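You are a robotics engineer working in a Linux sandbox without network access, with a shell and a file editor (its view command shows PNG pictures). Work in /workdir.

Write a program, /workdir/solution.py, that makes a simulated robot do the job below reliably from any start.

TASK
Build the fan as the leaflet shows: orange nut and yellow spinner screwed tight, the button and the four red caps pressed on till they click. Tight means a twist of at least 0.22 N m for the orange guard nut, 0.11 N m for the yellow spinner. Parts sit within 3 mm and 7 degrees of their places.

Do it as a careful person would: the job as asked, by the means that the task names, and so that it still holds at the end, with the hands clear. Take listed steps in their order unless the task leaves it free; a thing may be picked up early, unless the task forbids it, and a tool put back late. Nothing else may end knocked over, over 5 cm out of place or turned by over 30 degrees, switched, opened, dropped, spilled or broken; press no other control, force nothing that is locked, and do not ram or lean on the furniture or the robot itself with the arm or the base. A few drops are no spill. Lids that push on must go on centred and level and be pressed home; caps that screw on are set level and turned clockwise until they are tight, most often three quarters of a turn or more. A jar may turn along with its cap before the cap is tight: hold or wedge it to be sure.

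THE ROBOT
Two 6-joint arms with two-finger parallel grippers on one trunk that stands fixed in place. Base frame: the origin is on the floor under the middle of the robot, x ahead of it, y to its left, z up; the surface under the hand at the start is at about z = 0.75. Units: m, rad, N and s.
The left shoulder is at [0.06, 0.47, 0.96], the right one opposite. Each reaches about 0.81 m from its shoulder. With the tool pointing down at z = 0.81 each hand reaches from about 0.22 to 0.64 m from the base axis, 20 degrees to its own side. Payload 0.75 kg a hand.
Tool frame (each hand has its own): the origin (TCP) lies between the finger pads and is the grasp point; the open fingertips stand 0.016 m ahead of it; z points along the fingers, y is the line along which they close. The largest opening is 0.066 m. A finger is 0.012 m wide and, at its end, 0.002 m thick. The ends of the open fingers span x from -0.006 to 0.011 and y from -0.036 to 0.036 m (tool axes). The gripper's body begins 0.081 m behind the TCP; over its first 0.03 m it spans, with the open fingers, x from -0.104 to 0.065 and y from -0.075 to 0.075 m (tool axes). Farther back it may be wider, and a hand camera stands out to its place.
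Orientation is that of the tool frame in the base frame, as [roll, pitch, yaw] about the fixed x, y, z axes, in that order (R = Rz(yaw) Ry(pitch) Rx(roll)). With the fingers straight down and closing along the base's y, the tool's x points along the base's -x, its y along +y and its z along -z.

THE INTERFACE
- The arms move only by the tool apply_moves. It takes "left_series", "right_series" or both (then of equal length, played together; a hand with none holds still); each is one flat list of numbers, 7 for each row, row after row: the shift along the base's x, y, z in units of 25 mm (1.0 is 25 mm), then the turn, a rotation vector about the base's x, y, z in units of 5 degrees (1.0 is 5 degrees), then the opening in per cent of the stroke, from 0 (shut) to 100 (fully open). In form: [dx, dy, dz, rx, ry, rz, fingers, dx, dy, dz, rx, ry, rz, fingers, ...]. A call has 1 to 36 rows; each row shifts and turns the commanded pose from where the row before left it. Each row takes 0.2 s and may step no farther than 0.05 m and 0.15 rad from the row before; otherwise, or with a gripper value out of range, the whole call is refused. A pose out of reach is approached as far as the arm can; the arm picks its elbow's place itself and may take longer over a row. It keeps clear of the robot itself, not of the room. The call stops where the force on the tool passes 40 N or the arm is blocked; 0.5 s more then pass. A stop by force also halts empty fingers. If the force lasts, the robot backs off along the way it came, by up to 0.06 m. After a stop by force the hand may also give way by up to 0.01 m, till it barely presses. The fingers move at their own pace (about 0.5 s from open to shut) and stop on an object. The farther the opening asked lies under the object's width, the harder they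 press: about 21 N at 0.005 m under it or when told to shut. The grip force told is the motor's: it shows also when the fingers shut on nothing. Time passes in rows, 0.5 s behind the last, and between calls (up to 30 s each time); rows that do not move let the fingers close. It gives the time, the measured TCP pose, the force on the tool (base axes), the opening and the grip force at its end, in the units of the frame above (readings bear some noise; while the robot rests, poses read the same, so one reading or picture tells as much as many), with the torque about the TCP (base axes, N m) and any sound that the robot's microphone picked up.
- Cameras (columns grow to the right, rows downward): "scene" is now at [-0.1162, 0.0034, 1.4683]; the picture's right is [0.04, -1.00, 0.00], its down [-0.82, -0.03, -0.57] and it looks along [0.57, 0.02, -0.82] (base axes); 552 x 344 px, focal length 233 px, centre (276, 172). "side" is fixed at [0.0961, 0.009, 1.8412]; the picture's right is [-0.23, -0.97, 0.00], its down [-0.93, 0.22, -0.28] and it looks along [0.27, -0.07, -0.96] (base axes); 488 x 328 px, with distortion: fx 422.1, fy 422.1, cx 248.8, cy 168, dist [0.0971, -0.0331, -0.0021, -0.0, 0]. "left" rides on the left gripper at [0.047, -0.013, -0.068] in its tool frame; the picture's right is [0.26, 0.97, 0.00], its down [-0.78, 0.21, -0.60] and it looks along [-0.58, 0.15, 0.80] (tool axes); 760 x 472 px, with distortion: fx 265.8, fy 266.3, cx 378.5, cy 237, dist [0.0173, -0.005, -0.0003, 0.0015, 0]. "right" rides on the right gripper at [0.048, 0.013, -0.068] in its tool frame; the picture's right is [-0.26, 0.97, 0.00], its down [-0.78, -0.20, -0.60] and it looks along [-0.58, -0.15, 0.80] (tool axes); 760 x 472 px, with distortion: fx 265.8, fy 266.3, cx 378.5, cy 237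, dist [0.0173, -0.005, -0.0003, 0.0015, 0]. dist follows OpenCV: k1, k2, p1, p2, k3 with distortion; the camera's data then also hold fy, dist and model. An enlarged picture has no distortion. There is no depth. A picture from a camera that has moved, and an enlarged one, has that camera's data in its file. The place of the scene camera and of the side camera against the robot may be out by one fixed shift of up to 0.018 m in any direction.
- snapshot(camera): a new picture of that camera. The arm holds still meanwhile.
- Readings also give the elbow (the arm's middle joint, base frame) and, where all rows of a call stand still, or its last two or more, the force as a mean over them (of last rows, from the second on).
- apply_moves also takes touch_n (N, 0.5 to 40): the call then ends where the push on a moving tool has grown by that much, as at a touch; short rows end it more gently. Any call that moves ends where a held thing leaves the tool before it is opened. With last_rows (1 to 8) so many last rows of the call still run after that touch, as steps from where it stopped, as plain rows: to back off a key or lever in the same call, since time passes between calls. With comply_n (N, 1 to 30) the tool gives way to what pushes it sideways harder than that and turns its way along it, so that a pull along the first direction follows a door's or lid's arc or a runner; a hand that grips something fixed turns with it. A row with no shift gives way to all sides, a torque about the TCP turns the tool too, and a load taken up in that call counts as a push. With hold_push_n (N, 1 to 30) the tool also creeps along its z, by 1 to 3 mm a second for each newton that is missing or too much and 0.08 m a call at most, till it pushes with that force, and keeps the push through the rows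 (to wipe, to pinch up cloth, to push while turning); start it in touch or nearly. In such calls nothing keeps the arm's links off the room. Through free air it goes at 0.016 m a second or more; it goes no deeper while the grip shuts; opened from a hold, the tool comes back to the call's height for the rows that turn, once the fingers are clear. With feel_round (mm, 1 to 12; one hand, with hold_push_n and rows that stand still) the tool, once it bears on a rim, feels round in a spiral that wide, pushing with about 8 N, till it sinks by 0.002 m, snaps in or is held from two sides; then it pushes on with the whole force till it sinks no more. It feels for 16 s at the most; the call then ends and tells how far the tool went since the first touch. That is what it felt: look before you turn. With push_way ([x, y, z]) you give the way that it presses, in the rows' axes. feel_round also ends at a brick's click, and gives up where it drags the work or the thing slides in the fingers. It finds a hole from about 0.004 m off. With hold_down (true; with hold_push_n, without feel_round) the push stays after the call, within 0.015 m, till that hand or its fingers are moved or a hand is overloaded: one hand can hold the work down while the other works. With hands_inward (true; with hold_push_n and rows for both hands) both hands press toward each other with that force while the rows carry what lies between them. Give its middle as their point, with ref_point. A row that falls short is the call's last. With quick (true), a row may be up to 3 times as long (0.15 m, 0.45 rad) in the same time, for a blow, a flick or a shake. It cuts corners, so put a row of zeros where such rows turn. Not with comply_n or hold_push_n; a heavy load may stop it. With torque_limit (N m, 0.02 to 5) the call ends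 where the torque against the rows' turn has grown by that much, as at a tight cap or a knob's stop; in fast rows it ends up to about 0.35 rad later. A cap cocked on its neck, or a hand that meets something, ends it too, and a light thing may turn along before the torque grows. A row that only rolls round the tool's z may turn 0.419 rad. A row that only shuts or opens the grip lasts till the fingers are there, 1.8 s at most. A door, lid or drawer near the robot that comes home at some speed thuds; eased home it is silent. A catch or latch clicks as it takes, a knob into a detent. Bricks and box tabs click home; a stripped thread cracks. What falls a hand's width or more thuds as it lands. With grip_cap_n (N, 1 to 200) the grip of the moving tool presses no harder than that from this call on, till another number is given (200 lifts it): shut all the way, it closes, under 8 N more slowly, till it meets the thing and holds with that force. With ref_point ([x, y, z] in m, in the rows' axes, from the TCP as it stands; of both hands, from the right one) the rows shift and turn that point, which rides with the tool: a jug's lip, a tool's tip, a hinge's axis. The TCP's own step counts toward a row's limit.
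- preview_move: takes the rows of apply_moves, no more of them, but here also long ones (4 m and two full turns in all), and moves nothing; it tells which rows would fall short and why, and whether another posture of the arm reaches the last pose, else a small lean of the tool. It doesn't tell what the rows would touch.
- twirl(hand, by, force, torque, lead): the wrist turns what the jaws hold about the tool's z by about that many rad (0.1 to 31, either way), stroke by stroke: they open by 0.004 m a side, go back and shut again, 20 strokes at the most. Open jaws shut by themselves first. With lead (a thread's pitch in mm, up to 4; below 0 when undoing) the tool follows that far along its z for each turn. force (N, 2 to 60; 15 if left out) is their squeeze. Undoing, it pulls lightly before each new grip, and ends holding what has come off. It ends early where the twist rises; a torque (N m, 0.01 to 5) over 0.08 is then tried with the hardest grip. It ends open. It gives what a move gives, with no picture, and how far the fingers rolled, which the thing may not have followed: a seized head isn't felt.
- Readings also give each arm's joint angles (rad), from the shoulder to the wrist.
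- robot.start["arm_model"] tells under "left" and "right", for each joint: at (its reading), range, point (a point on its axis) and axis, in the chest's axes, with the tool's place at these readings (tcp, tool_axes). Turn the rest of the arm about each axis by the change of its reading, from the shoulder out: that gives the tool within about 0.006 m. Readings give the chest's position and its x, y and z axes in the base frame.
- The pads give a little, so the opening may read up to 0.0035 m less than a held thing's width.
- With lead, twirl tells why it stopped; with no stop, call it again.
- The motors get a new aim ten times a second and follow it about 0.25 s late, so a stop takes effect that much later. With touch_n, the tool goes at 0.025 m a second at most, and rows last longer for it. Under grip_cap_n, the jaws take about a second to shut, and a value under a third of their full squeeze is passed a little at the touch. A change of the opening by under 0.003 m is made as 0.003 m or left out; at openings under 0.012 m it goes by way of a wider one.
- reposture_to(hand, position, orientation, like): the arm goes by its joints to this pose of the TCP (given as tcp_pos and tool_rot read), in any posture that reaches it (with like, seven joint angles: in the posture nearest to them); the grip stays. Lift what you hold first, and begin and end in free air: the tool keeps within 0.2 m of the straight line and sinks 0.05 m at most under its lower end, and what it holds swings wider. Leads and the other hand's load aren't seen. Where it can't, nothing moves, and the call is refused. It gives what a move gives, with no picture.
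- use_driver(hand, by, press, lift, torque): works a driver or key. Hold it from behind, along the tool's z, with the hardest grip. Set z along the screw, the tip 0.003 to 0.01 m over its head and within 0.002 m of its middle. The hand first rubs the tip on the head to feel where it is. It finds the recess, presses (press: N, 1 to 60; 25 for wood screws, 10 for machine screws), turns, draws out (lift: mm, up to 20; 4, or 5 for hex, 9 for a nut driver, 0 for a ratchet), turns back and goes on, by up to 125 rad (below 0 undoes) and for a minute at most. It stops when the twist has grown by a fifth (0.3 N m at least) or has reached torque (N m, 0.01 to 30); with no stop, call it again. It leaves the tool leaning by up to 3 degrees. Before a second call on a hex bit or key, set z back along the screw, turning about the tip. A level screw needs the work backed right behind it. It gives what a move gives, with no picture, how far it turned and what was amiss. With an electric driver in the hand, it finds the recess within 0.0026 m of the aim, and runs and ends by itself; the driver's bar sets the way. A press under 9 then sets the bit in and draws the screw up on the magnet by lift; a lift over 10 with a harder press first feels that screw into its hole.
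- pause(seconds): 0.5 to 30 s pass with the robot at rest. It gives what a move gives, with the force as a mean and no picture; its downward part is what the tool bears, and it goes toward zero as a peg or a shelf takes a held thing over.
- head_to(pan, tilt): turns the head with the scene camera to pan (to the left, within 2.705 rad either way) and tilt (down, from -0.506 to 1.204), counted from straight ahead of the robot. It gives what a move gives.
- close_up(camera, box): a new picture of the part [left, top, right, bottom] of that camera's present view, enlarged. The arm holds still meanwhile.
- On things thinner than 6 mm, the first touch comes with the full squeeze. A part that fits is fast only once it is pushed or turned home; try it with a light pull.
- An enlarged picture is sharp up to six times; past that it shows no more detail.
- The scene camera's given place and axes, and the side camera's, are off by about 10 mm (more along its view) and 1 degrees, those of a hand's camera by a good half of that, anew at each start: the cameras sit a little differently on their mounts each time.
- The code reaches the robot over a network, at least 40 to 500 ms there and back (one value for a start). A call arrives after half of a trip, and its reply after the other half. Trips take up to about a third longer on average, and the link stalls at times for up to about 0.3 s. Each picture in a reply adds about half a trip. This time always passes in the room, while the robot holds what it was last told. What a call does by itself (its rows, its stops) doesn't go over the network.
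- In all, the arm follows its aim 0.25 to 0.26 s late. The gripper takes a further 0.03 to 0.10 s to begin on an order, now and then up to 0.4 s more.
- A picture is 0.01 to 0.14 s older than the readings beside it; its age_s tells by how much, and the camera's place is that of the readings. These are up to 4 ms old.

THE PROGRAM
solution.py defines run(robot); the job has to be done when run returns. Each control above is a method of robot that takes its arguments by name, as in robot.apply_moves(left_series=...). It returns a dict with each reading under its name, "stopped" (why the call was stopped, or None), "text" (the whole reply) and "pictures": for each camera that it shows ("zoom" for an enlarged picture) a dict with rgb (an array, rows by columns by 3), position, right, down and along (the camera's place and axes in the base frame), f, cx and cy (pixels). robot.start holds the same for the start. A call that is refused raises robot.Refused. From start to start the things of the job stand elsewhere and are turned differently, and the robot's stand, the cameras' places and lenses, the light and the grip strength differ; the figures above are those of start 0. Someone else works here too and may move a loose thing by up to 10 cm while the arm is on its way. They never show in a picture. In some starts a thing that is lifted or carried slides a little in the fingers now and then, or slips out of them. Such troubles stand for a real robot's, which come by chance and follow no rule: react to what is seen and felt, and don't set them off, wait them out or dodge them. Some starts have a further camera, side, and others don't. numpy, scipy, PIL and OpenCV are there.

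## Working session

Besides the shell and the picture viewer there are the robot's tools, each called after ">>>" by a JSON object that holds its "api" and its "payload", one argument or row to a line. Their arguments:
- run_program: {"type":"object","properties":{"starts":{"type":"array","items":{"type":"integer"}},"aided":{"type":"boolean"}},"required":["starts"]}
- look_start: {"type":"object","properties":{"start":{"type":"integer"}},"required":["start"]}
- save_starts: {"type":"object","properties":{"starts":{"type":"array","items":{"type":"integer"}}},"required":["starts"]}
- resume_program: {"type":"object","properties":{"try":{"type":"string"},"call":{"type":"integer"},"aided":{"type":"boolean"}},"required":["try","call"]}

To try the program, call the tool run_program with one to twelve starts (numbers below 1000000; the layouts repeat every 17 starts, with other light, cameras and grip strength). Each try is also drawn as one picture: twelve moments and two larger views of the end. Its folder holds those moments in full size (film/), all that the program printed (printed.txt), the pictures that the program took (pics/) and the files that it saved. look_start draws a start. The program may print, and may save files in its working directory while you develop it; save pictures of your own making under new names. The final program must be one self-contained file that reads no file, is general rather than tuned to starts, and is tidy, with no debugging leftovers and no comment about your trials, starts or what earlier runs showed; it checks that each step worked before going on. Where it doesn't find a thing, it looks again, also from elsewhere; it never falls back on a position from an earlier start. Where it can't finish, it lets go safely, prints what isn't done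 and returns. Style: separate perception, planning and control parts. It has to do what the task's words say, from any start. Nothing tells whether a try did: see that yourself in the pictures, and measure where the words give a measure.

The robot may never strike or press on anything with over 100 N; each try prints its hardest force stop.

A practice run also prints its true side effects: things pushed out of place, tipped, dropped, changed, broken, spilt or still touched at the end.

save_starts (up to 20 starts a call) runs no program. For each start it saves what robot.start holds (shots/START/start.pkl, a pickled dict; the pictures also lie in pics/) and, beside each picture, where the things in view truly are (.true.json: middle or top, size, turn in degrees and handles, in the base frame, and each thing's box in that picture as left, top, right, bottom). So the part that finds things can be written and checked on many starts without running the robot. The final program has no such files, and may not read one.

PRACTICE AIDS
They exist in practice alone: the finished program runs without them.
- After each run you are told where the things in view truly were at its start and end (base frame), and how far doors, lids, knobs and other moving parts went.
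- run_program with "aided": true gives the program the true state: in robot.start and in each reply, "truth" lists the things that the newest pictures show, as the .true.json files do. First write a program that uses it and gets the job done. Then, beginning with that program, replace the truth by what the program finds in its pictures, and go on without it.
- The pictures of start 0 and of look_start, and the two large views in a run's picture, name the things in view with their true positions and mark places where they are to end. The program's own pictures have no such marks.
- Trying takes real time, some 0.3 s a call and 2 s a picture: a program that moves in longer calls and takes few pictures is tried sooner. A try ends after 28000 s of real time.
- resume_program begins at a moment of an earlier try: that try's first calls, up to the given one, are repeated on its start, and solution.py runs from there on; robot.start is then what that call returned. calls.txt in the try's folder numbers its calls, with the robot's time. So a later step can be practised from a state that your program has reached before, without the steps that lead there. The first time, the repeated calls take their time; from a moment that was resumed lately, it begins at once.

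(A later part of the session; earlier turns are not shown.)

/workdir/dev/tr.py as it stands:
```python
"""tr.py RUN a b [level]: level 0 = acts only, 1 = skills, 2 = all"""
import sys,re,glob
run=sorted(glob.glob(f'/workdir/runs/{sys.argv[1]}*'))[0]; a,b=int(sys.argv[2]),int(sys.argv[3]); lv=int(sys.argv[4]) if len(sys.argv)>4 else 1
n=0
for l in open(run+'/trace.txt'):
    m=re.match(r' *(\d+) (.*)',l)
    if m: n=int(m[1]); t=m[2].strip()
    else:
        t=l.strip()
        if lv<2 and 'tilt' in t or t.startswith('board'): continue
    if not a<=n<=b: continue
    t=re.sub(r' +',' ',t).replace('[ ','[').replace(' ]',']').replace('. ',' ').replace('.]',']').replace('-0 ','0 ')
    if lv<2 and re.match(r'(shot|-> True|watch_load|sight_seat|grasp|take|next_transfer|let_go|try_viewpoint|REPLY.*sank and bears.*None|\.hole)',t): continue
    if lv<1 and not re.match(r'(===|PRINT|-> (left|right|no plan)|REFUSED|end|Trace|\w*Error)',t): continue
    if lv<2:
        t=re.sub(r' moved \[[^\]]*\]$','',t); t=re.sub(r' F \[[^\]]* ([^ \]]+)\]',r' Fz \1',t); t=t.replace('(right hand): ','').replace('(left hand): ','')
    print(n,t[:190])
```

```bash
cd /workdir && cat src/m_skills.py src/n_job.py
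```

```text
# ======================================================================================
# Control: handling the parts
# ======================================================================================

SEATING_TURNS = np.array([0, 1, -1, 0, 2, -2]) * DEG     # how the front guard is turned from try to try
WOUND_BACK, STROKE = -2.75, 5.2     # the wrist's angle before a stroke of screwing, and the stroke
HARDEST_DRAG = 32                   # the force reading, joint friction included, at which a hold on the fan is given up
FREE_STROKES, MOST_STROKES = 7, 12   # a thread runs free for a little over six turns


@dataclass
class Load:
    """A part in a hand."""
    arm: Arm
    part: Part
    held: np.ndarray        # its pose in the tool frame
    plan: Transfer

    @property
    def kind(self):
        return self.part.kind

    @property
    def place(self):
        return self.arm.tool @ self.held

    @property
    def cloud(self):
        return apply(self.held, self.kind.cloud[::3])


class Hands(Crew):
    """The single actions of the job. Each one checks its result and raises a Setback if that is amiss."""
    load = None
    mislaid = None      # the step whose part has left the hand on its way to its seat
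    pending = None      # the step whose part is on its seat but has not yet been seen to be home
    strokes = 0         # how many strokes of screwing it has had
    tugs = 0            # how often the fan has been drawn along by a part that is screwed on
    fastened = 0        # 1 once that part has been pressed or screwed on, more if it needs nothing else for sure

    def find_fan(self, shot, load=(), world=None):
        if not locate_fan(shot, world or self.world, load):
            raise Setback("the fan is not where it was")

    def find_again(self, arm, part):
        """Measures a part from close by. Tells whether it lies as it was thought to."""
        world, before = self.world, part.place
        shot = self.look(arm, around(part.kind, part.place, 20 * MM))
        if part in world.fan:
            self.find_fan(shot)
        else:
            part.place = refind(shot, world, part)
            if part.place is None:
                world.forget(part)
                raise Setback(f"the {part.kind.name} is not where it was")
        part.inspected &= is_near(part.kind, part.place, before, 30 * DEG)
        return is_near(part.kind, part.place, before, 8 * DEG)

    def inspect(self, part):
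        """Looks closely at a small part that does not stand upright, to see how it rests and which end is which."""
        for _ in range(2):
            axis = part.place[:3, 2] if abs(part.place[2, 2]) < 0.5 else None
            if self.find_again(self.bring_eye_to(part, axis), part) or tilt_of(part.place) < 1:
                break
        part.inspected = True

    def grasp(self, plan):
        """Shuts a hand on a part. If the part turns out to lie otherwise, it only notes that and gives False."""
        arm, part = self.arms[plan.side], plan.part
        self.travel(arm, backed(part.place @ plan.hold, LOOK_BACK), GRIPS[part.kind].wide)
        if not self.find_again(arm, part):
            return False
        goal = part.place @ plan.hold
        if arm.approach(goal, way=goal[:3, 2]) > 3 * MM:
            raise Setback(f"the fingers did not get round the {part.kind.name}")
        if arm.resistance(goal[:3, 2]) > 8:
            arm.ease()
        arm.shut()
        if not arm.holds(part.kind):
            raise Setback(f"the fingers shut to {arm.opening / MM:.0f} mm on the {part.kind.name}")
        return True

    def take(self, plan):
        """Lifts a part and measures how it lies in the hand."""
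        if not self.grasp(plan):
            return False
        arm, part = self.arms[plan.side], plan.part
        held = inverse(arm.tool) @ part.place
        held = shifted(held, [0, inverse(plan.hold)[1, 3] - held[1, 3], 0])
        self.world.forget(part)
        self.load = Load(arm, part, held, plan)
        self.lift_clear()
        self.watch_load()
        return True

    def lift_clear(self):
        """Raises the part in the hand straight up, off the board or out of whatever it stands in."""
        load, arm, cloud = self.load, self.load.arm, self.world.cloud()
        around_it = cloud[np.linalg.norm(cloud[:, :2] - load.place[:2, 3], axis=1) < load.kind.radius + 3 * MM]
        height = max(45 * MM, around_it[:, 2].max(initial=0) + 12 * MM - load.place[2, 3])
        start = arm.tool
        arm.move(lifted(start, 15 * MM), 0.3)
        if arm.resistance(UP) > 9.5 and arm.miss(start)[2] > -5 * MM:
            self.mislaid = load.plan.step
            self.let_go(arm, GRIPS[load.kind].loose)
            raise Setback(f"the {load.kind.name} is stuck")
        arm.move(arm.chain.drawn_in(lifted(start, min(height, 90 * MM))))

    def watch_load(self, *subjects):
        """Checks that the part is still in the hand and measures how it lies there."""
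        load = self.load
        if not load.arm.holds(load.kind):
            raise Setback(f"the {load.kind.name} has slipped out of the fingers")
        shot = self.look(load.arm, np.vstack([around(load.kind, load.place, 8 * MM), *subjects]))
        held = held_pose(shot, load.kind, load.held, self.world.parts)
        if held is None:
            raise Setback(f"the {load.kind.name} does not show in the hand")
        load.held, load.part.place = held, shot.tool @ held
        return shot

    def carry(self, place):
        load = self.load
        self.travel(load.arm, load.arm.chain.drawn_in(place @ inverse(load.held)), load=load.cloud)

    def let_go(self, arm, opening):
        """Opens the fingers and draws them off the part."""
        with contextlib.suppress(Setback):
            arm.ease()
        arm.open_to(opening)
        self.load = None
        arm.move(backed(arm.tool, 20 * MM), 0.3)
        arm.move(arm.chain.drawn_in(backed(arm.tool, LOOK_BACK - 20 * MM)))

    def set_down(self, spot, hold):
        """Leaves the part in the hand at a spot on the board."""
        load = self.load
        arm, part = load.arm, load.part
        self.travel(arm, arm.chain.drawn_in(lifted(spot @ hold, 35 * MM)), load=load.cloud)
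        self.watch_load()
        goal = plan_lowering(arm.chain, self.world, load.kind, spot, hold, load.held)
        arm.approach(lifted(goal, 4 * MM), load.held[:3, 3])
        arm.push(2)
        part.place = settled(part.kind, load.place)
        self.let_go(arm, max(GRIPS[part.kind].wide, plan_release(self.world, part, arm.tool)))
        self.world.loose.append(part)
        self.find_again(arm, part)

    def drag(self, plan):
        """Draws the fan along the board, taking some of its weight so that its feet slide."""
        before = plan.part.place
        if not self.grasp(plan):
            return
        for step, part in self.world.fitted.items():
            if part is plan.part:       # a part that has served as a handle is tightened again
                self.expect(step)
                self.strokes, self.tugs = FREE_STROKES, self.tugs + 1
        arm = self.arms[plan.side]
        start = arm.tool
        goal = plan.spot @ inverse(before) @ start
        try:
            for _ in range(7):
                if arm.miss(start)[2] > -4 * MM:
                    arm.nudge(np.r_[7 * MM * UP, 0, 0, 0])
            for tool in waypoints(start, goal, int(length(arm.miss(goal)) / (15 * MM)) + 3)[1:] + [goal]:
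                step = difference(lifted(tool, 4 * MM * (arm.resistance(UP) < 10)), arm.tool)
                arm.nudge(step * min(1, 25 * MM / length(step[:3])))
                if not arm.holds(plan.part.kind):
                    raise Setback("the fan has slipped out of the fingers")
                if length(arm.reading("ft_force")) > HARDEST_DRAG:
                    arm.chain.failed.append(arm.tool)
                    break
        finally:
            motion = difference(arm.tool, start) * [1, 1, 0, 0, 0, 1]
            self.world.move_fan(nudged(plan.part.place, motion) @ inverse(plan.part.place))
        self.let_go(arm, GRIPS[plan.part.kind].wide)
        self.find_fan(self.look(arm))

    def sight_seat(self, step):
        """Measures the part in the hand, in pictures that also show its seat."""
        return self.watch_load(around(CAP, lifted(self.world.seat(step), max(0.0, step.entry - CAP.height))))

    def choose_turn(self, step):
        turn = plan_seating(self.load.arm.chain, self.world, step, self.load.held)
        if turn is None:
            raise Setback(f"the {step.kind.name} cannot be brought to its seat as it lies in the hand")
        return turn

    def hand_at_seat(self, step, turn):
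        return self.world.seat(step) @ turn @ inverse(self.load.held)

    def look_at_seat(self, step, turn):
        """Measures the part in the hand and its seat in the same pictures. Gives the hand's pose for the part's home."""
        shot = self.sight_seat(step)
        if step.kind in SMALL:
            locate_fan(shot, self.world, [self.load.part])
        elif step.kind is not FRONT:    # from close by it hides the rear guard
            track_fan(shot, self.world, 4 * MM, [self.load.part])
        return self.hand_at_seat(step, turn)

    def insert(self, step, turn):
        """Lowers the part in the hand onto its seat. Tells whether it has gone on."""
        arm, point, clicks = self.load.arm, self.load.held[:3, 3], self.link.clicks
        arm.approach(lifted(self.hand_at_seat(step, turn), step.entry + HOVER), point)
        goal, point = self.look_at_seat(step, turn), self.load.held[:3, 3]
        if angle_between(goal[:3, 2], arm.tool[:3, 2]) > 2.5 * DEG:
            arm.move(lifted(goal, step.entry + HOVER + 5 * MM), 0.3)
        arm.creep(lifted(goal, step.entry + 2 * MM), point, onward=True)
        if step.kind is REAR:
            if arm.creep(lifted(goal, -1.5 * MM), point, press=7 * MM) < 6 * MM:
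                arm.shuffle(self.world.foot.place)
        elif step.kind is PROPELLER:
            arm.push(step.push, 3.0)
            if -arm.miss(goal, point)[2] > step.entry / 2:
                arm.feel_in(step.push)
        else:
            arm.feel_in(step.push)
        if self.link.clicks > clicks:
            return True
        arm.ease()
        if step.kind in SMALL:
            goal, point = self.look_at_seat(step, turn), self.load.held[:3, 3]
        miss = arm.miss(goal, point)
        return -miss[2] < (step.entry + step.rest) / 2 and length(miss[:2]) < (3 * MM if step.kind in SMALL else 8 * MM)

    def press(self, arm, step, clicks):
        """Pushes down ever harder until there are more clicks than this."""
        for extra in (2, 6):
            if self.link.clicks == clicks:
                arm.push(step.push + extra, 2.4)

    def bring_home(self, step):
        """Puts the part in the hand on its seat, clicks it on if it clicks, and lets go."""
        load, world = self.load, self.world
        arm, clicks = load.arm, self.link.clicks
        self.carry(lifted(world.seat(step) @ self.choose_turn(step), step.over + HOVER + 22 * MM))
        if not locate_fan(self.sight_seat(step), world, [load.part]) and step.kind is not FRONT:
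            raise Setback("the fan is not where it was")
        turn = self.choose_turn(step)
        for twist in turns_about_z(SEATING_TURNS if step.kind is FRONT else np.zeros(3)):
            self.carry(lifted(world.seat(step) @ turn, step.over + HOVER + 22 * MM))
            before = load.held
            if self.insert(step, turn @ twist):
                break
            if step.kind in SMALL and not is_near(step.kind, load.held, before, 10 * DEG):
                raise Setback(f"the {step.kind.name} has tipped in the fingers")
            self.lift_clear()
        else:
            raise Setback(f"the {step.kind.name} does not go onto its seat")
        if step.clicks:
            self.press(arm, step, clicks)
        load.part.place = load.place if step.kind is PROPELLER else load.place @ inverse(turn)
        opening = plan_release(world, load.part, arm.tool)
        world.fit(load.part, step)
        self.expect(step, step.clicks and self.link.clicks > clicks)
        self.let_go(arm, opening)

    def expect(self, step, clicked=False):
        """Notes that a step's part is to be looked at on its seat."""
        self.pending, self.strokes, self.fastened = step, 0, 2 * (clicked or not step.rest)

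    def error_on_seat(self, arm, step):
        """Measures a fitted part. Gives its pose in the frame of its home, or None if it does not show there."""
        part, below = self.world.fitted[step], self.world.up_to(step)
        shot, before = self.look(arm, around(step.kind, part.place, 15 * MM)), below.foot.place
        if not locate_fan(shot, below, [part]):
            return None
        part.place = below.foot.place @ inverse(before) @ part.place
        place = seated_pose(shot, below, step, part.place)
        part.place = part.place if place is None else place
        return None if place is None else inverse(below.seat(step)) @ place

    def height_on_seat(self, step):
        """How high over its home a fitted part sits; None if it is off its seat, and then it counts as loose again."""
        part, seen = self.world.fitted[step], False
        for eye in (self.eye_on, self.bring_eye_to):
            error = self.error_on_seat(eye(part), step)
            seen |= error is not None
            if error is not None and (is_seated(step, error) or self.fastened and step.rest):
                if step.kind is REAR:
                    self.world.centre_under_guard()
                return error[2, 3]
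        self.world.loose += [part] * seen
        del self.world.fitted[step]
        return None

    def centre_over(self, arm, step):
        """Brings the open fingers down around a part on the shaft, with the wrist wound back."""
        goal = screwing_pose(arm.chain, step, self.world.foot.place, WOUND_BACK)
        self.travel(arm, arm.chain.drawn_in(lifted(goal, SCREW_LOOK)), GRIPS[step.kind].wide)
        self.find_fan(self.look(arm, around(step.kind, self.world.fitted[step].place, 15 * MM)))
        goal = screwing_pose(arm.chain, step, self.world.foot.place, WOUND_BACK)
        if arm.approach(goal) > 3 * MM:
            raise Setback(f"the fingers did not get round the {step.kind.name}")
        arm.ease()
        return goal

    def tighten(self, arm, step, idle):
        """One stroke in small steps, given the twist that the wrist shows when idle. Tells whether the part is tight.

        The readings are noisy, so medians count. A slightly lower twist that lasts will do, as the fingers may slip.
        """
        twists, free = [0.0] * 16, False
        while arm.angles[5] < WOUND_BACK + STROKE:
            arm.roll(0.15 if free else 0.03)
            twists.append(arm.twist - idle)
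            free = max(twists[-2:]) < 0.08
            if np.median(twists[-3:]) > step.twist or np.median(twists[-16:]) > 0.82 * step.twist:
                return True
        return False

    def screw_on(self, step):
        """Runs a part down its thread in quick strokes, and then tightens it."""
        place = self.world.foot.place
        arm = min(self.arms.values(), key=lambda arm: (screwing_cost(arm.chain, step, place),
                                                       length(place[:3, 3] - arm.chain.shoulder)))
        goal, idles = self.centre_over(arm, step), []
        for _ in range(MOST_STROKES):
            arm.roll(0.15)
            idles.append(arm.twist)
            arm.shut()
            if not arm.holds(step.kind):
                raise Setback(f"the fingers shut to {arm.opening / MM:.0f} mm on the {step.kind.name}")
            self.strokes += 1
            if self.strokes <= FREE_STROKES:
                if not arm.spin(STROKE, 0.6 * step.twist):
                    self.strokes = FREE_STROKES
                    arm.ease()
            elif self.tighten(arm, step, np.median(idles)):
                self.fastened += 1
                return self.let_go(arm, GRIPS[step.kind].wide)
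            arm.open_to(GRIPS[step.kind].wide)
            arm.roll(WOUND_BACK - arm.angles[5])
            miss = arm.miss(goal)
            if length(miss[:2]) > 2 * MM or abs(miss[2]) > 2.5 * MM:
                goal = self.centre_over(arm, step)
        raise Setback(f"the {step.kind.name} does not come tight")

    def push_on(self, step):
        """Presses a part on with the shut fingertips."""
        part, clicks = self.world.fitted[step], self.link.clicks
        plan = plan_push(self.chains, self.world, step)
        if not plan.part:
            raise Setback(f"the top of the {step.kind.name} cannot be reached")
        arm = self.arms[plan.side]
        self.travel(arm, arm.chain.drawn_in(lifted(self.world.seat(step) @ plan.hold, 30 * MM)), GRIPS[step.kind].wide)
        self.find_fan(self.look(arm, around(step.kind, part.place)))
        goal = self.world.seat(step) @ plan.hold
        arm.shut()
        arm.approach(lifted(goal, step.rest + 2 * MM))
        self.press(arm, step, clicks)
        self.fastened += 1 + (self.link.clicks > clicks)
        arm.move(arm.chain.drawn_in(lifted(arm.tool, 30 * MM)))
        arm.open_to(GRIPS[step.kind].wide)

# ======================================================================================
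# Control: the job
# ======================================================================================

MOST_ACTIONS = 70
MOST_SETBACKS = 16
MOST_TUGS = 3


class Job(Hands):
    """Works through the leaflet, and picks up again after setbacks."""

    def __init__(self, robot):
        super().__init__(robot)
        self.station = None         # where the fan is to be built
        self.surveyed = False

    @property
    def undone(self):
        return [self.pending] * bool(self.pending) + (self.world.steps_left if self.world else STEPS)

    def next_transfer(self):
        world, kind = self.world, self.world.steps_left[0].kind
        if not any(part.kind is kind for part in world.loose):
            raise Setback(f"the {kind.name} is nowhere to be seen")
        if self.station is not None and (stands_at(world, self.station) or not world.on_fan(REAR)):
            plan = plan_next(self.chains, world, self.station)
            if plan.part:
                return plan
        self.station = plan_station(self.chains, world) if self.tugs < MOST_TUGS else world.foot.place
        plan = plan_next(self.chains, world, self.station)
        if not plan.part:
            raise Setback(f"no way is found to fit the {kind.name}")
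        return plan

    def secure(self, step):
        """Looks at a part on its seat, and screws or presses it home if it is not there yet."""
        height = self.height_on_seat(step)
        if height is None:
            self.pending = None
            raise Setback(f"the {step.kind.name} is not on its seat")
        if self.fastened > (height > 2.5 * MM):
            self.pending = None
        elif step.twist:
            self.screw_on(step)
        else:
            self.push_on(step)

    def take_stock(self):
        """Finds everything afresh. A part may have dropped onto its seat or onto something, or been jolted off its seat."""
        world, shots = self.world, self.survey()
        step, self.mislaid, self.surveyed = self.mislaid, None, True
        if step and step.kind in missing_kinds(world):
            world.fit(Part(step.kind, lifted(world.seat(step), step.rest)), step)
            return self.expect(step)
        if missing_kinds(world):
            self.seek_strays(shots)
        for step in list(world.fitted)[-1:]:
            if not step.rest and not self.pending:
                self.expect(step)

    def act(self):
        """Does the next thing that is due."""
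        if self.load:
            return self.put_back()
        if not self.surveyed:
            self.take_stock()
        if self.pending:
            return self.secure(self.pending)
        for part in self.world.loose:
            if part.kind in SMALL and tilt_of(part.place) > 6 * DEG and not part.inspected:
                return self.inspect(part)
        plan = self.next_transfer()
        if plan.part in self.world.fan:
            self.drag(plan)
        elif self.take(plan):
            if plan.step:
                self.bring_home(plan.step)
            else:
                self.set_down(plan.spot, plan.hold)

    def put_back(self):
        """Leaves the part in the hand on the board, or on whatever is under it if there is no way to the board."""
        load = self.load
        self.surveyed = False
        plan = plan_unloading(load.arm.chain, self.world, load.plan)
        try:
            if plan.part:
                self.set_down(plan.spot, plan.hold)
        finally:
            if self.load:
                load.arm.push(2, MOST_ROWS * ROW_TIME)
                self.let_go(load.arm, FULL_OPENING)

    def recover(self):
        """Frees the hands from whatever they were at."""
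        self.surveyed = False
        if self.load and not self.load.arm.holds(self.load.kind):
            self.mislaid, self.load = self.load.plan.step, None
        obstacles = Obstacles(self.world)
        for arm in self.arms.values():
            with contextlib.suppress(Setback):
                if self.load and arm is self.load.arm:
                    arm.ease()
                    self.lift_clear()
                elif obstacles.room(arm.chain, arm.tool, arm.opening) < 10 * MM:
                    self.let_go(arm, min(FULL_OPENING, arm.opening + 8 * MM))

    def work(self):
        setbacks = 0
        for _ in range(MOST_ACTIONS):
            if not self.undone or setbacks > MOST_SETBACKS:
                break
            try:
                self.act()
            except Setback as setback:
                print(f"Setback: {setback}.")
                setbacks += 1
                self.recover()

    def finish(self):
        """Leaves nothing in the hands and takes them clear of the work."""
        with contextlib.suppress(Setback):
            if self.load:
                self.put_back()
        self.recover()
        for arm in self.arms.values():
            with contextlib.suppress(Setback):
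                self.park(arm)


def run(robot):
    job = Job(robot)
    try:
        job.begin()
        job.work()
        job.finish()
    except Setback as setback:
        print(f"Stopped: {setback}.")
    if job.undone:
        print("Not done: " + ", ".join(step.kind.name for step in job.undone) + ".")
    else:
        print("The fan is built.")
```

```bash
cd /workdir && python dev/tr.py 068_start54 572 729 1 | cut -c1-220 | head -150
```

```text
572  0.96/339 rear guard [394.5 -47.8 851.3] tilt 0.7 yaw 140.4 err [-0.8 0.3 -0.3] tilt 1 yaw 140.0
572  0.79/206 spinner [393.7 -47.4 900.1] tilt 1.4 yaw 145.6 err [-1.2 0.4 -2.4] tilt 1
572 -> -0.0012
572 === act 15 cpu 106 wall 1015
572 -> right front guard [570.5 -278.1 757.9] tilt 0.2 yaw 3.4 err [-1.5 0 0.9] tilt 0 yaw 94.0 tilt 8 cost 0.8 step 5
574  0.54/216 front guard [570.5 -278 758.4] tilt 0.4 yaw -2.0 err [-1.5 0.2 1.4] tilt 0 yaw 94.0
574  0.58/229 front guard [570.5 -278 758.3] tilt 0.4 yaw 3.3 err [-1.5 0.2 1.3] tilt 0 yaw 94.0
581 creep left -0.3 miss [0.5 -0.1 0.3] turn [-0.4 -0.1 -0.3] Fz 3.3
582 shut 38.5
585  0.71/236 front guard [569.9 -276.5 801.9] tilt 0.4 yaw -2.2 err [-1.9 0.6 0.9] tilt 0 yaw 94.0
585  0.71/238 front guard [569.9 -276.5 801.9] tilt 0.4 yaw -3.6 err [-1.9 0.6 0.9] tilt 0 yaw 94.0
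585  0.71/237 front guard [569.9 -276.5 801.9] tilt 0.4 yaw -3.4 err [-1.9 0.6 0.9] tilt 0 yaw 94.0
585  0.22/70 front guard [570 -279.7 796.1] tilt 6.2 yaw 0.2 err [-2 0.3 -5.1] tilt 0 yaw 94.0
585 -> held [11.6 0 61.2] [-8.2 0 -56.7] o 38.5
585 bring_home front guard
587  0.68/226 front guard [393.4 -46.9 958.3] tilt 0.9 yaw -40.3 err [-1 1.2 0.3] tilt 1 yaw 56.0
587  0.70/231 front guard [393.4 -46.9 958.3] tilt 0.9 yaw -37.2 err [-1 1.2 0.3] tilt 1 yaw 56.0
587  0.68/225 front guard [393.4 -46.9 958.3] tilt 0.9 yaw -40.4 err [-1 1.2 0.3] tilt 1 yaw 56.0
587  0.24/77 front guard [391.6 -49.5 952.8] tilt 5.7 yaw -37.5 err [-1.2 1 -5.3] tilt 1 yaw 56.0
587 -> held [11.6 0 61.2] [-8.2 0 -56.7] o 38.5
587 ->
587  0.60/151 rear guard [394.4 -47.7 851.7] tilt 0.7 yaw 140.3 err [-0.7 0.6 0.1] tilt 1 yaw 140.0
587  0.57/145 rear guard [394.4 -47.7 851.8] tilt 1.0 yaw 141.7 err [-0.8 0.7 0.1] tilt 1 yaw 140.0
588 insert front guard [0 0 0]
593 creep left -1.1 miss [-0.6 0.7 1.1] turn [0.1 -0.2 -0.1] Fz 1.1
594  0.70/228 front guard [394.8 -47.7 917.4] tilt 0.8 yaw -40.0 err [-0.3 0.7 0.4] tilt 1 yaw 57.0
594  0.70/225 front guard [394.8 -47.7 917.4] tilt 0.8 yaw -39.7 err [-0.3 0.7 0.4] tilt 1 yaw 57.0
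594  0.68/219 front guard [394.8 -47.7 917.4] tilt 0.8 yaw -39.8 err [-0.3 0.7 0.4] tilt 1 yaw 57.0
594  0.25/71 front guard [392.9 -50.4 911.9] tilt 6.6 yaw -36.8 err [-0.6 0.4 -5.2] tilt 1 yaw 57.0
594 -> held [11.6 0 61.1] [-8.1 0 -56.7] o 38.5
594 ->
598 creep left -0.6 miss [0 1.2 0.6] turn [0 0 0.2] Fz 1.7
599 push 4.0 0.4 {'feel_round': 4.0} moved [2.9 -5.5 -14.3 2.4 -1.3 3.2] Fz 8.3 ['[0.0033, -0.0061, -0.0005]']
604 === act 16 cpu 108 wall 1065
604 height_on_seat front guard
605  0.60/110 rear guard [394.2 -47.8 851.7] tilt 0.9 yaw 140.1 err [-0.9 0.6 0.1] tilt 1 yaw 140.0
605  0.56/102 rear guard [394.3 -47.8 851.6] tilt 0.7 yaw 148.6 err [-0.9 0.5 -0] tilt 1 yaw 140.0
605  0.40/122 front guard [396 -47.2 889.4] tilt 3.6 yaw 144.9 err [-1.3 4.3 -4.6] tilt 1 yaw 61.0
605  0.66/203 front guard [397.2 -53.2 894] tilt 1.0 yaw 143.4 err [-1 0.2 0] tilt 1 yaw 61.0
605  0.62/200 front guard [396.4 -53.8 894.4] tilt 1.4 yaw 146.3 err [-1.5 -0.2 0.3] tilt 1 yaw 61.0
607  0.56/120 rear guard [394.4 -47.6 851.4] tilt 0.7 yaw 139.9 err [-0.7 0.7 -0.2] tilt 1 yaw 140.0
607  0.41/117 front guard [394 -46.2 888] tilt 3.7 yaw 140.7 err [-4.1 8.6 -6.1] tilt 1 yaw 61.0
607  0.65/166 front guard [397.5 -53.3 894.1] tilt 1.0 yaw 143.0 err [-0.9 0 0.1] tilt 1 yaw 61.0
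607  0.65/166 front guard [397.5 -53.3 894.1] tilt 1.0 yaw 143.0 err [-0.9 0 0.1] tilt 1 yaw 61.0
607 PRINT Setback: the front guard is not on its seat.
607 recover
607 === act 17 cpu 108 wall 1069
607 survey
612  0.99/73 cap [354 -191.8 757.1] tilt 0.4 yaw -0.0 err [-1 -0.9 0.1] tilt 0
612  1.00/42 cap [397.3 -314.2 757.3] tilt 0.1 yaw -0.0 err [-0.7 -1.2 0.3] tilt 0
612  1.00/44 cap [327.3 -350.7 750.4] tilt 0.3 yaw -0.0 err [-1.7 -0.7 0.4] tilt 0
612  0.95/40 cap [440.4 -320.1 757.2] tilt 0.3 yaw 0.0 err [-0.6 -1.1 0.2] tilt 0
612  0.53/364 front guard [396.9 -54.2 894.2] tilt 1.0 yaw 143.2 err [-1.3 -0.7 0.2] tilt 1 yaw 61.0
612  0.54/275 rear guard [393.3 -48.1 852.1] tilt 0.8 yaw 140.2 err [-1.9 0.2 0.5] tilt 1 yaw 140.0
612  0.54/272 rear guard [393.5 -48.2 852.2] tilt 1.0 yaw 140.2 err [-1.9 0.1 0.6] tilt 1 yaw 140.0
612 ->
612 -> right front guard [397.5 -53.3 894.1] tilt 1.0 yaw 143.0 err [-0.9 0 0.1] tilt 1 yaw 61.0 tilt 8 cost 1.9 step 5
614  0.67/176 front guard [397.2 -53.1 894.3] tilt 0.9 yaw 143.1 err [-1.1 0.3 0.3] tilt 1 yaw 61.0
621 creep left -0.1 miss [-0.2 0.3 0.1] turn [0.2 0.3 -0.1] Fz 4.7
622 shut 38.9
625  0.58/184 front guard [398.5 -54.2 942.4] tilt 1.1 yaw 142.9 err [-0.9 1 0.4] tilt 1 yaw 60.0
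625  0.58/184 front guard [398.5 -54.2 942.4] tilt 1.1 yaw 142.9 err [-0.9 1 0.4] tilt 1 yaw 60.0
625  0.58/184 front guard [398.5 -54.2 942.4] tilt 1.1 yaw 142.9 err [-0.9 1 0.4] tilt 1 yaw 60.0
625  0.19/57 front guard [395.9 -55.7 937] tilt 5.4 yaw 145.2 err [-1.1 0.9 -5.2] tilt 1 yaw 60.0
625 -> held [10.1 0.3 61.4] [-7.7 -0.4 -56.8] o 38.9
625 bring_home front guard
627  0.57/183 front guard [394 -48.6 957.9] tilt 1.1 yaw 140.2 err [-0.4 0.8 -0.1] tilt 1 yaw 58.0
627  0.57/183 front guard [394 -48.6 957.9] tilt 1.1 yaw 140.2 err [-0.4 0.8 -0.1] tilt 1 yaw 58.0
627  0.57/183 front guard [394 -48.6 957.9] tilt 1.1 yaw 140.2 err [-0.4 0.8 -0.1] tilt 1 yaw 58.0
627  0.21/67 front guard [392 -49.4 953.7] tilt 4.0 yaw 142.1 err [-0.4 0.8 -4.4] tilt 1 yaw 58.0
627 -> held [10.1 0.3 61.4] [-7.7 -0.4 -56.8] o 38.9
627 ->
627  0.59/144 rear guard [394.3 -47.6 851.6] tilt 0.7 yaw 140.0 err [-0.9 0.7 0] tilt 1 yaw 140.0
627  0.57/138 rear guard [394.3 -47.5 851.7] tilt 0.7 yaw 140.4 err [-0.6 0.8 0.1] tilt 1 yaw 140.0
628 insert front guard [0 0 0]
635 creep left 0.2 miss [-0.1 -0.3 -0.2] turn [-0.7 0 0.1] Fz 2.3
636  0.59/172 front guard [394.2 -46.9 919] tilt 0.5 yaw 139.9 err [-1.1 1.1 0] tilt 1 yaw 57.0
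636  0.59/172 front guard [394.2 -46.9 919] tilt 0.5 yaw 139.9 err [-1.1 1.1 0] tilt 1 yaw 57.0
636  0.60/173 front guard [394.2 -46.9 919] tilt 0.5 yaw 139.9 err [-1.1 1.1 0] tilt 1 yaw 57.0
636  0.20/56 front guard [393.1 -47.9 912.9] tilt 4.1 yaw 141.3 err [-0.2 1.2 -6.2] tilt 1 yaw 57.0
636 -> held [10.1 0.3 61.4] [-7.7 -0.4 -56.8] o 38.9
636 ->
640 creep left -1.2 miss [1 1.4 1.2] turn [-0.5 -0.1 0.3] Fz 1.3
641 push 4.0 0.4 {'feel_round': 4.0} moved [2.3 5.4 -14.2 1.1 -1.8 -1.1] Fz 10.6 ['[0.0016, 0.0045, -0.0018]']
646 === act 18 cpu 111 wall 1125
646 height_on_seat front guard
647  0.58/121 rear guard [394.3 -47.4 851.7] tilt 0.7 yaw 139.8 err [-0.9 0.8 0.1] tilt 1 yaw 140.0
647  0.45/95 rear guard [394.4 -47.4 851.8] tilt 0.9 yaw 147.6 err [-0.8 1 0.2] tilt 1 yaw 140.0
647  0.51/127 front guard [394.3 -44.6 893.4] tilt 2.8 yaw 138.5 err [-1.9 0.6 -0.7] tilt 1 yaw 58.0
647  0.64/154 front guard [396 -43.2 893.9] tilt 0.9 yaw 137.7 err [-1.3 1.1 -0.1] tilt 1 yaw 58.0
647  0.45/113 front guard [395.2 -43.8 891.9] tilt 3.1 yaw 138.0 err [-0.8 1.4 -2.1] tilt 1 yaw 58.0
649  0.51/98 rear guard [394.7 -47.5 851.5] tilt 0.7 yaw 139.8 err [0 0.7 -0.1] tilt 1 yaw 140.0
649  0.44/87 rear guard [394.6 -47.5 851.7] tilt 0.8 yaw 145.7 err [0 0.6 0.1] tilt 1 yaw 140.0
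649  0.69/157 front guard [395.9 -43.5 893.7] tilt 1.1 yaw 137.6 err [-1.5 0.9 -0.3] tilt 1 yaw 58.0
649  0.69/157 front guard [395.9 -43.5 893.7] tilt 1.1 yaw 137.6 err [-1.5 0.9 -0.3] tilt 1 yaw 58.0
649  0.69/155 front guard [395.9 -43.5 893.7] tilt 1.1 yaw 138.8 err [-1.5 0.9 -0.3] tilt 1 yaw 58.0
649 PRINT Setback: the front guard is not on its seat.
649 recover
649 === act 19 cpu 112 wall 1130
649 survey
654  0.99/73 cap [354 -191.8 757.1] tilt 0.2 yaw -0.0 err [-1 -0.9 0.1] tilt 0
654  1.00/42 cap [397.3 -314.1 757.3] tilt 0.2 yaw -0.0 err [-0.7 -1.1 0.3] tilt 0
654  1.00/44 cap [327.4 -350.6 750.3] tilt 0.1 yaw -0.0 err [-1.6 -0.6 0.3] tilt 0
654  0.95/39 cap [440.5 -320 757.3] tilt 0.2 yaw 0.0 err [-1.6 -1 0.3] tilt 0
654  0.49/321 front guard [395.6 -44.1 893.8] tilt 0.6 yaw 138.0 err [-1.6 0.2 -0.2] tilt 1 yaw 58.0
654  0.54/292 rear guard [393.3 -48.1 851.9] tilt 0.8 yaw 140.2 err [-2 0.1 0.3] tilt 1 yaw 140.0
654  0.49/255 rear guard [393.6 -48.2 851.6] tilt 0.9 yaw 145.8 err [-1.7 0 -0] tilt 1 yaw 140.0
654 ->
654 -> right front guard [395.9 -43.5 893.7] tilt 1.1 yaw 137.6 err [-1.5 0.9 -0.3] tilt 1 yaw 58.0 tilt 8 cost 1.7 step 5
656  0.68/184 front guard [395.7 -43.7 894] tilt 1.0 yaw 139.6 err [-1.5 0.7 0] tilt 1 yaw 58.0
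662 creep left -0.4 miss [-0.7 0.4 0.4] turn [-0.2 0 -0.1] Fz 2.4
663 shut 38.5
666  0.69/225 front guard [394.8 -44 940.4] tilt 0.9 yaw 139.8 err [-1.4 1.4 0.4] tilt 1 yaw 58.0
666  0.68/222 front guard [394.8 -44 940.4] tilt 0.9 yaw 139.4 err [-1.4 1.4 0.4] tilt 1 yaw 58.0
666  0.69/225 front guard [394.8 -44 940.4] tilt 0.9 yaw 139.5 err [-1.4 1.4 0.4] tilt 1 yaw 58.0
666  0.22/70 front guard [393.2 -46 934.3] tilt 6.1 yaw 139.5 err [-1.3 1.6 -5.9] tilt 1 yaw 58.0
666 -> held [10 0 61.2] [-7.8 0.1 -56.8] o 38.5
666 bring_home front guard
668  0.71/230 front guard [394 -46.6 959.1] tilt 0.7 yaw 139.8 err [-1.2 0.6 0.1] tilt 1 yaw 59.0
668  0.70/228 front guard [394 -46.6 959.1] tilt 0.7 yaw 139.7 err [-1.2 0.6 0.1] tilt 1 yaw 59.0
668  0.69/226 front guard [394 -46.6 959.1] tilt 0.7 yaw 139.9 err [-1.2 0.6 0.1] tilt 1 yaw 59.0
668  0.22/70 front guard [392.3 -48.6 953] tilt 5.8 yaw 139.4 err [-1.2 0.8 -6.1] tilt 1 yaw 59.0
668 -> held [10 0 61.2] [-7.9 0 -56.8] o 38.5
668 ->
668  0.59/150 rear guard [393.9 -47.9 851.6] tilt 0.6 yaw 140.2 err [-1.2 0.4 0] tilt 1 yaw 140.0
668  0.57/142 rear guard [393.8 -47.9 851.7] tilt 1.0 yaw 138.6 err [-1.3 0.6 0.1] tilt 1 yaw 140.0
669 insert front guard [0 0 0]
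674 creep left 0.7 miss [-0.7 0.6 -0.7] turn [-0.4 0.2 0.4] Fz 2.1
675  0.70/224 front guard [394 -47.9 918.5] tilt 0.5 yaw 139.8 err [-1.1 1.3 0.5] tilt 0 yaw 59.0
675  0.72/231 front guard [394 -47.9 918.5] tilt 0.5 yaw 140.4 err [-1.1 1.3 0.5] tilt 0 yaw 59.0
675  0.69/226 front guard [394 -47.8 918.5] tilt 0.5 yaw 138.6 err [-1.1 1.3 0.5] tilt 0 yaw 59.0
675  0.24/72 front guard [392.3 -49.9 912.3] tilt 5.8 yaw 138.8 err [-1.1 1.5 -5.8] tilt 0 yaw 59.0
675 -> held [10 0 61.2] [-7.9 0 -56.8] o 38.5
675 ->
680 creep left 0.5 miss [-0.4 0.7 -0.5] turn [-0.4 0.3 0.2] Fz 1.4
681 push 4.0 0.4 {'feel_round': 4.0} moved [-1.7 -3.5 -15.5 1.8 -1 2] Fz 1.3 ['[-0.0021, -0.0038, -0.0004]']
686 === act 20 cpu 114 wall 1183
686 height_on_seat front guard
687  0.57/95 rear guard [394 -48 851] tilt 0.3 yaw 140.0 err [-1 0.2 -0.6] tilt 1 yaw 140.0
687  0.48/82 rear guard [394.1 -47.9 851.2] tilt 0.4 yaw 148.5 err [-1 0.3 -0.4] tilt 1 yaw 140.0
687  0.73/185 front guard [392 -51.7 893.7] tilt 1.0 yaw 141.9 err [-1.2 0.7 -0.3] tilt 1 yaw 59.0
687  0.73/185 front guard [392 -51.7 893.7] tilt 1.0 yaw 141.9 err [-1.2 0.7 -0.3] tilt 1 yaw 59.0
687  0.61/181 front guard [392 -51.7 893.3] tilt 1.2 yaw 142.1 err [-1.1 0.8 -0.7] tilt 1 yaw 59.0
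689  0.57/111 rear guard [394 -48.2 851.4] tilt 0.3 yaw 140.2 err [-1.1 -0.1 -0.2] tilt 1 yaw 140.0
689  0.49/96 rear guard [394.1 -48.1 851.3] tilt 0.3 yaw 148.4 err [-1.1 -0.1 -0.3] tilt 1 yaw 140.0
689  0.76/167 front guard [392 -51.8 893.7] tilt 1.2 yaw 141.9 err [-1.4 0.5 -0.3] tilt 1 yaw 59.0
689  0.76/168 front guard [392 -51.8 893.7] tilt 1.2 yaw 141.9 err [-1.4 0.5 -0.3] tilt 1 yaw 59.0
689  0.76/167 front guard [392 -51.8 893.7] tilt 1.2 yaw 141.9 err [-1.4 0.5 -0.3] tilt 1 yaw 59.0
689 PRINT Setback: the front guard is not on its seat.
689 recover
```

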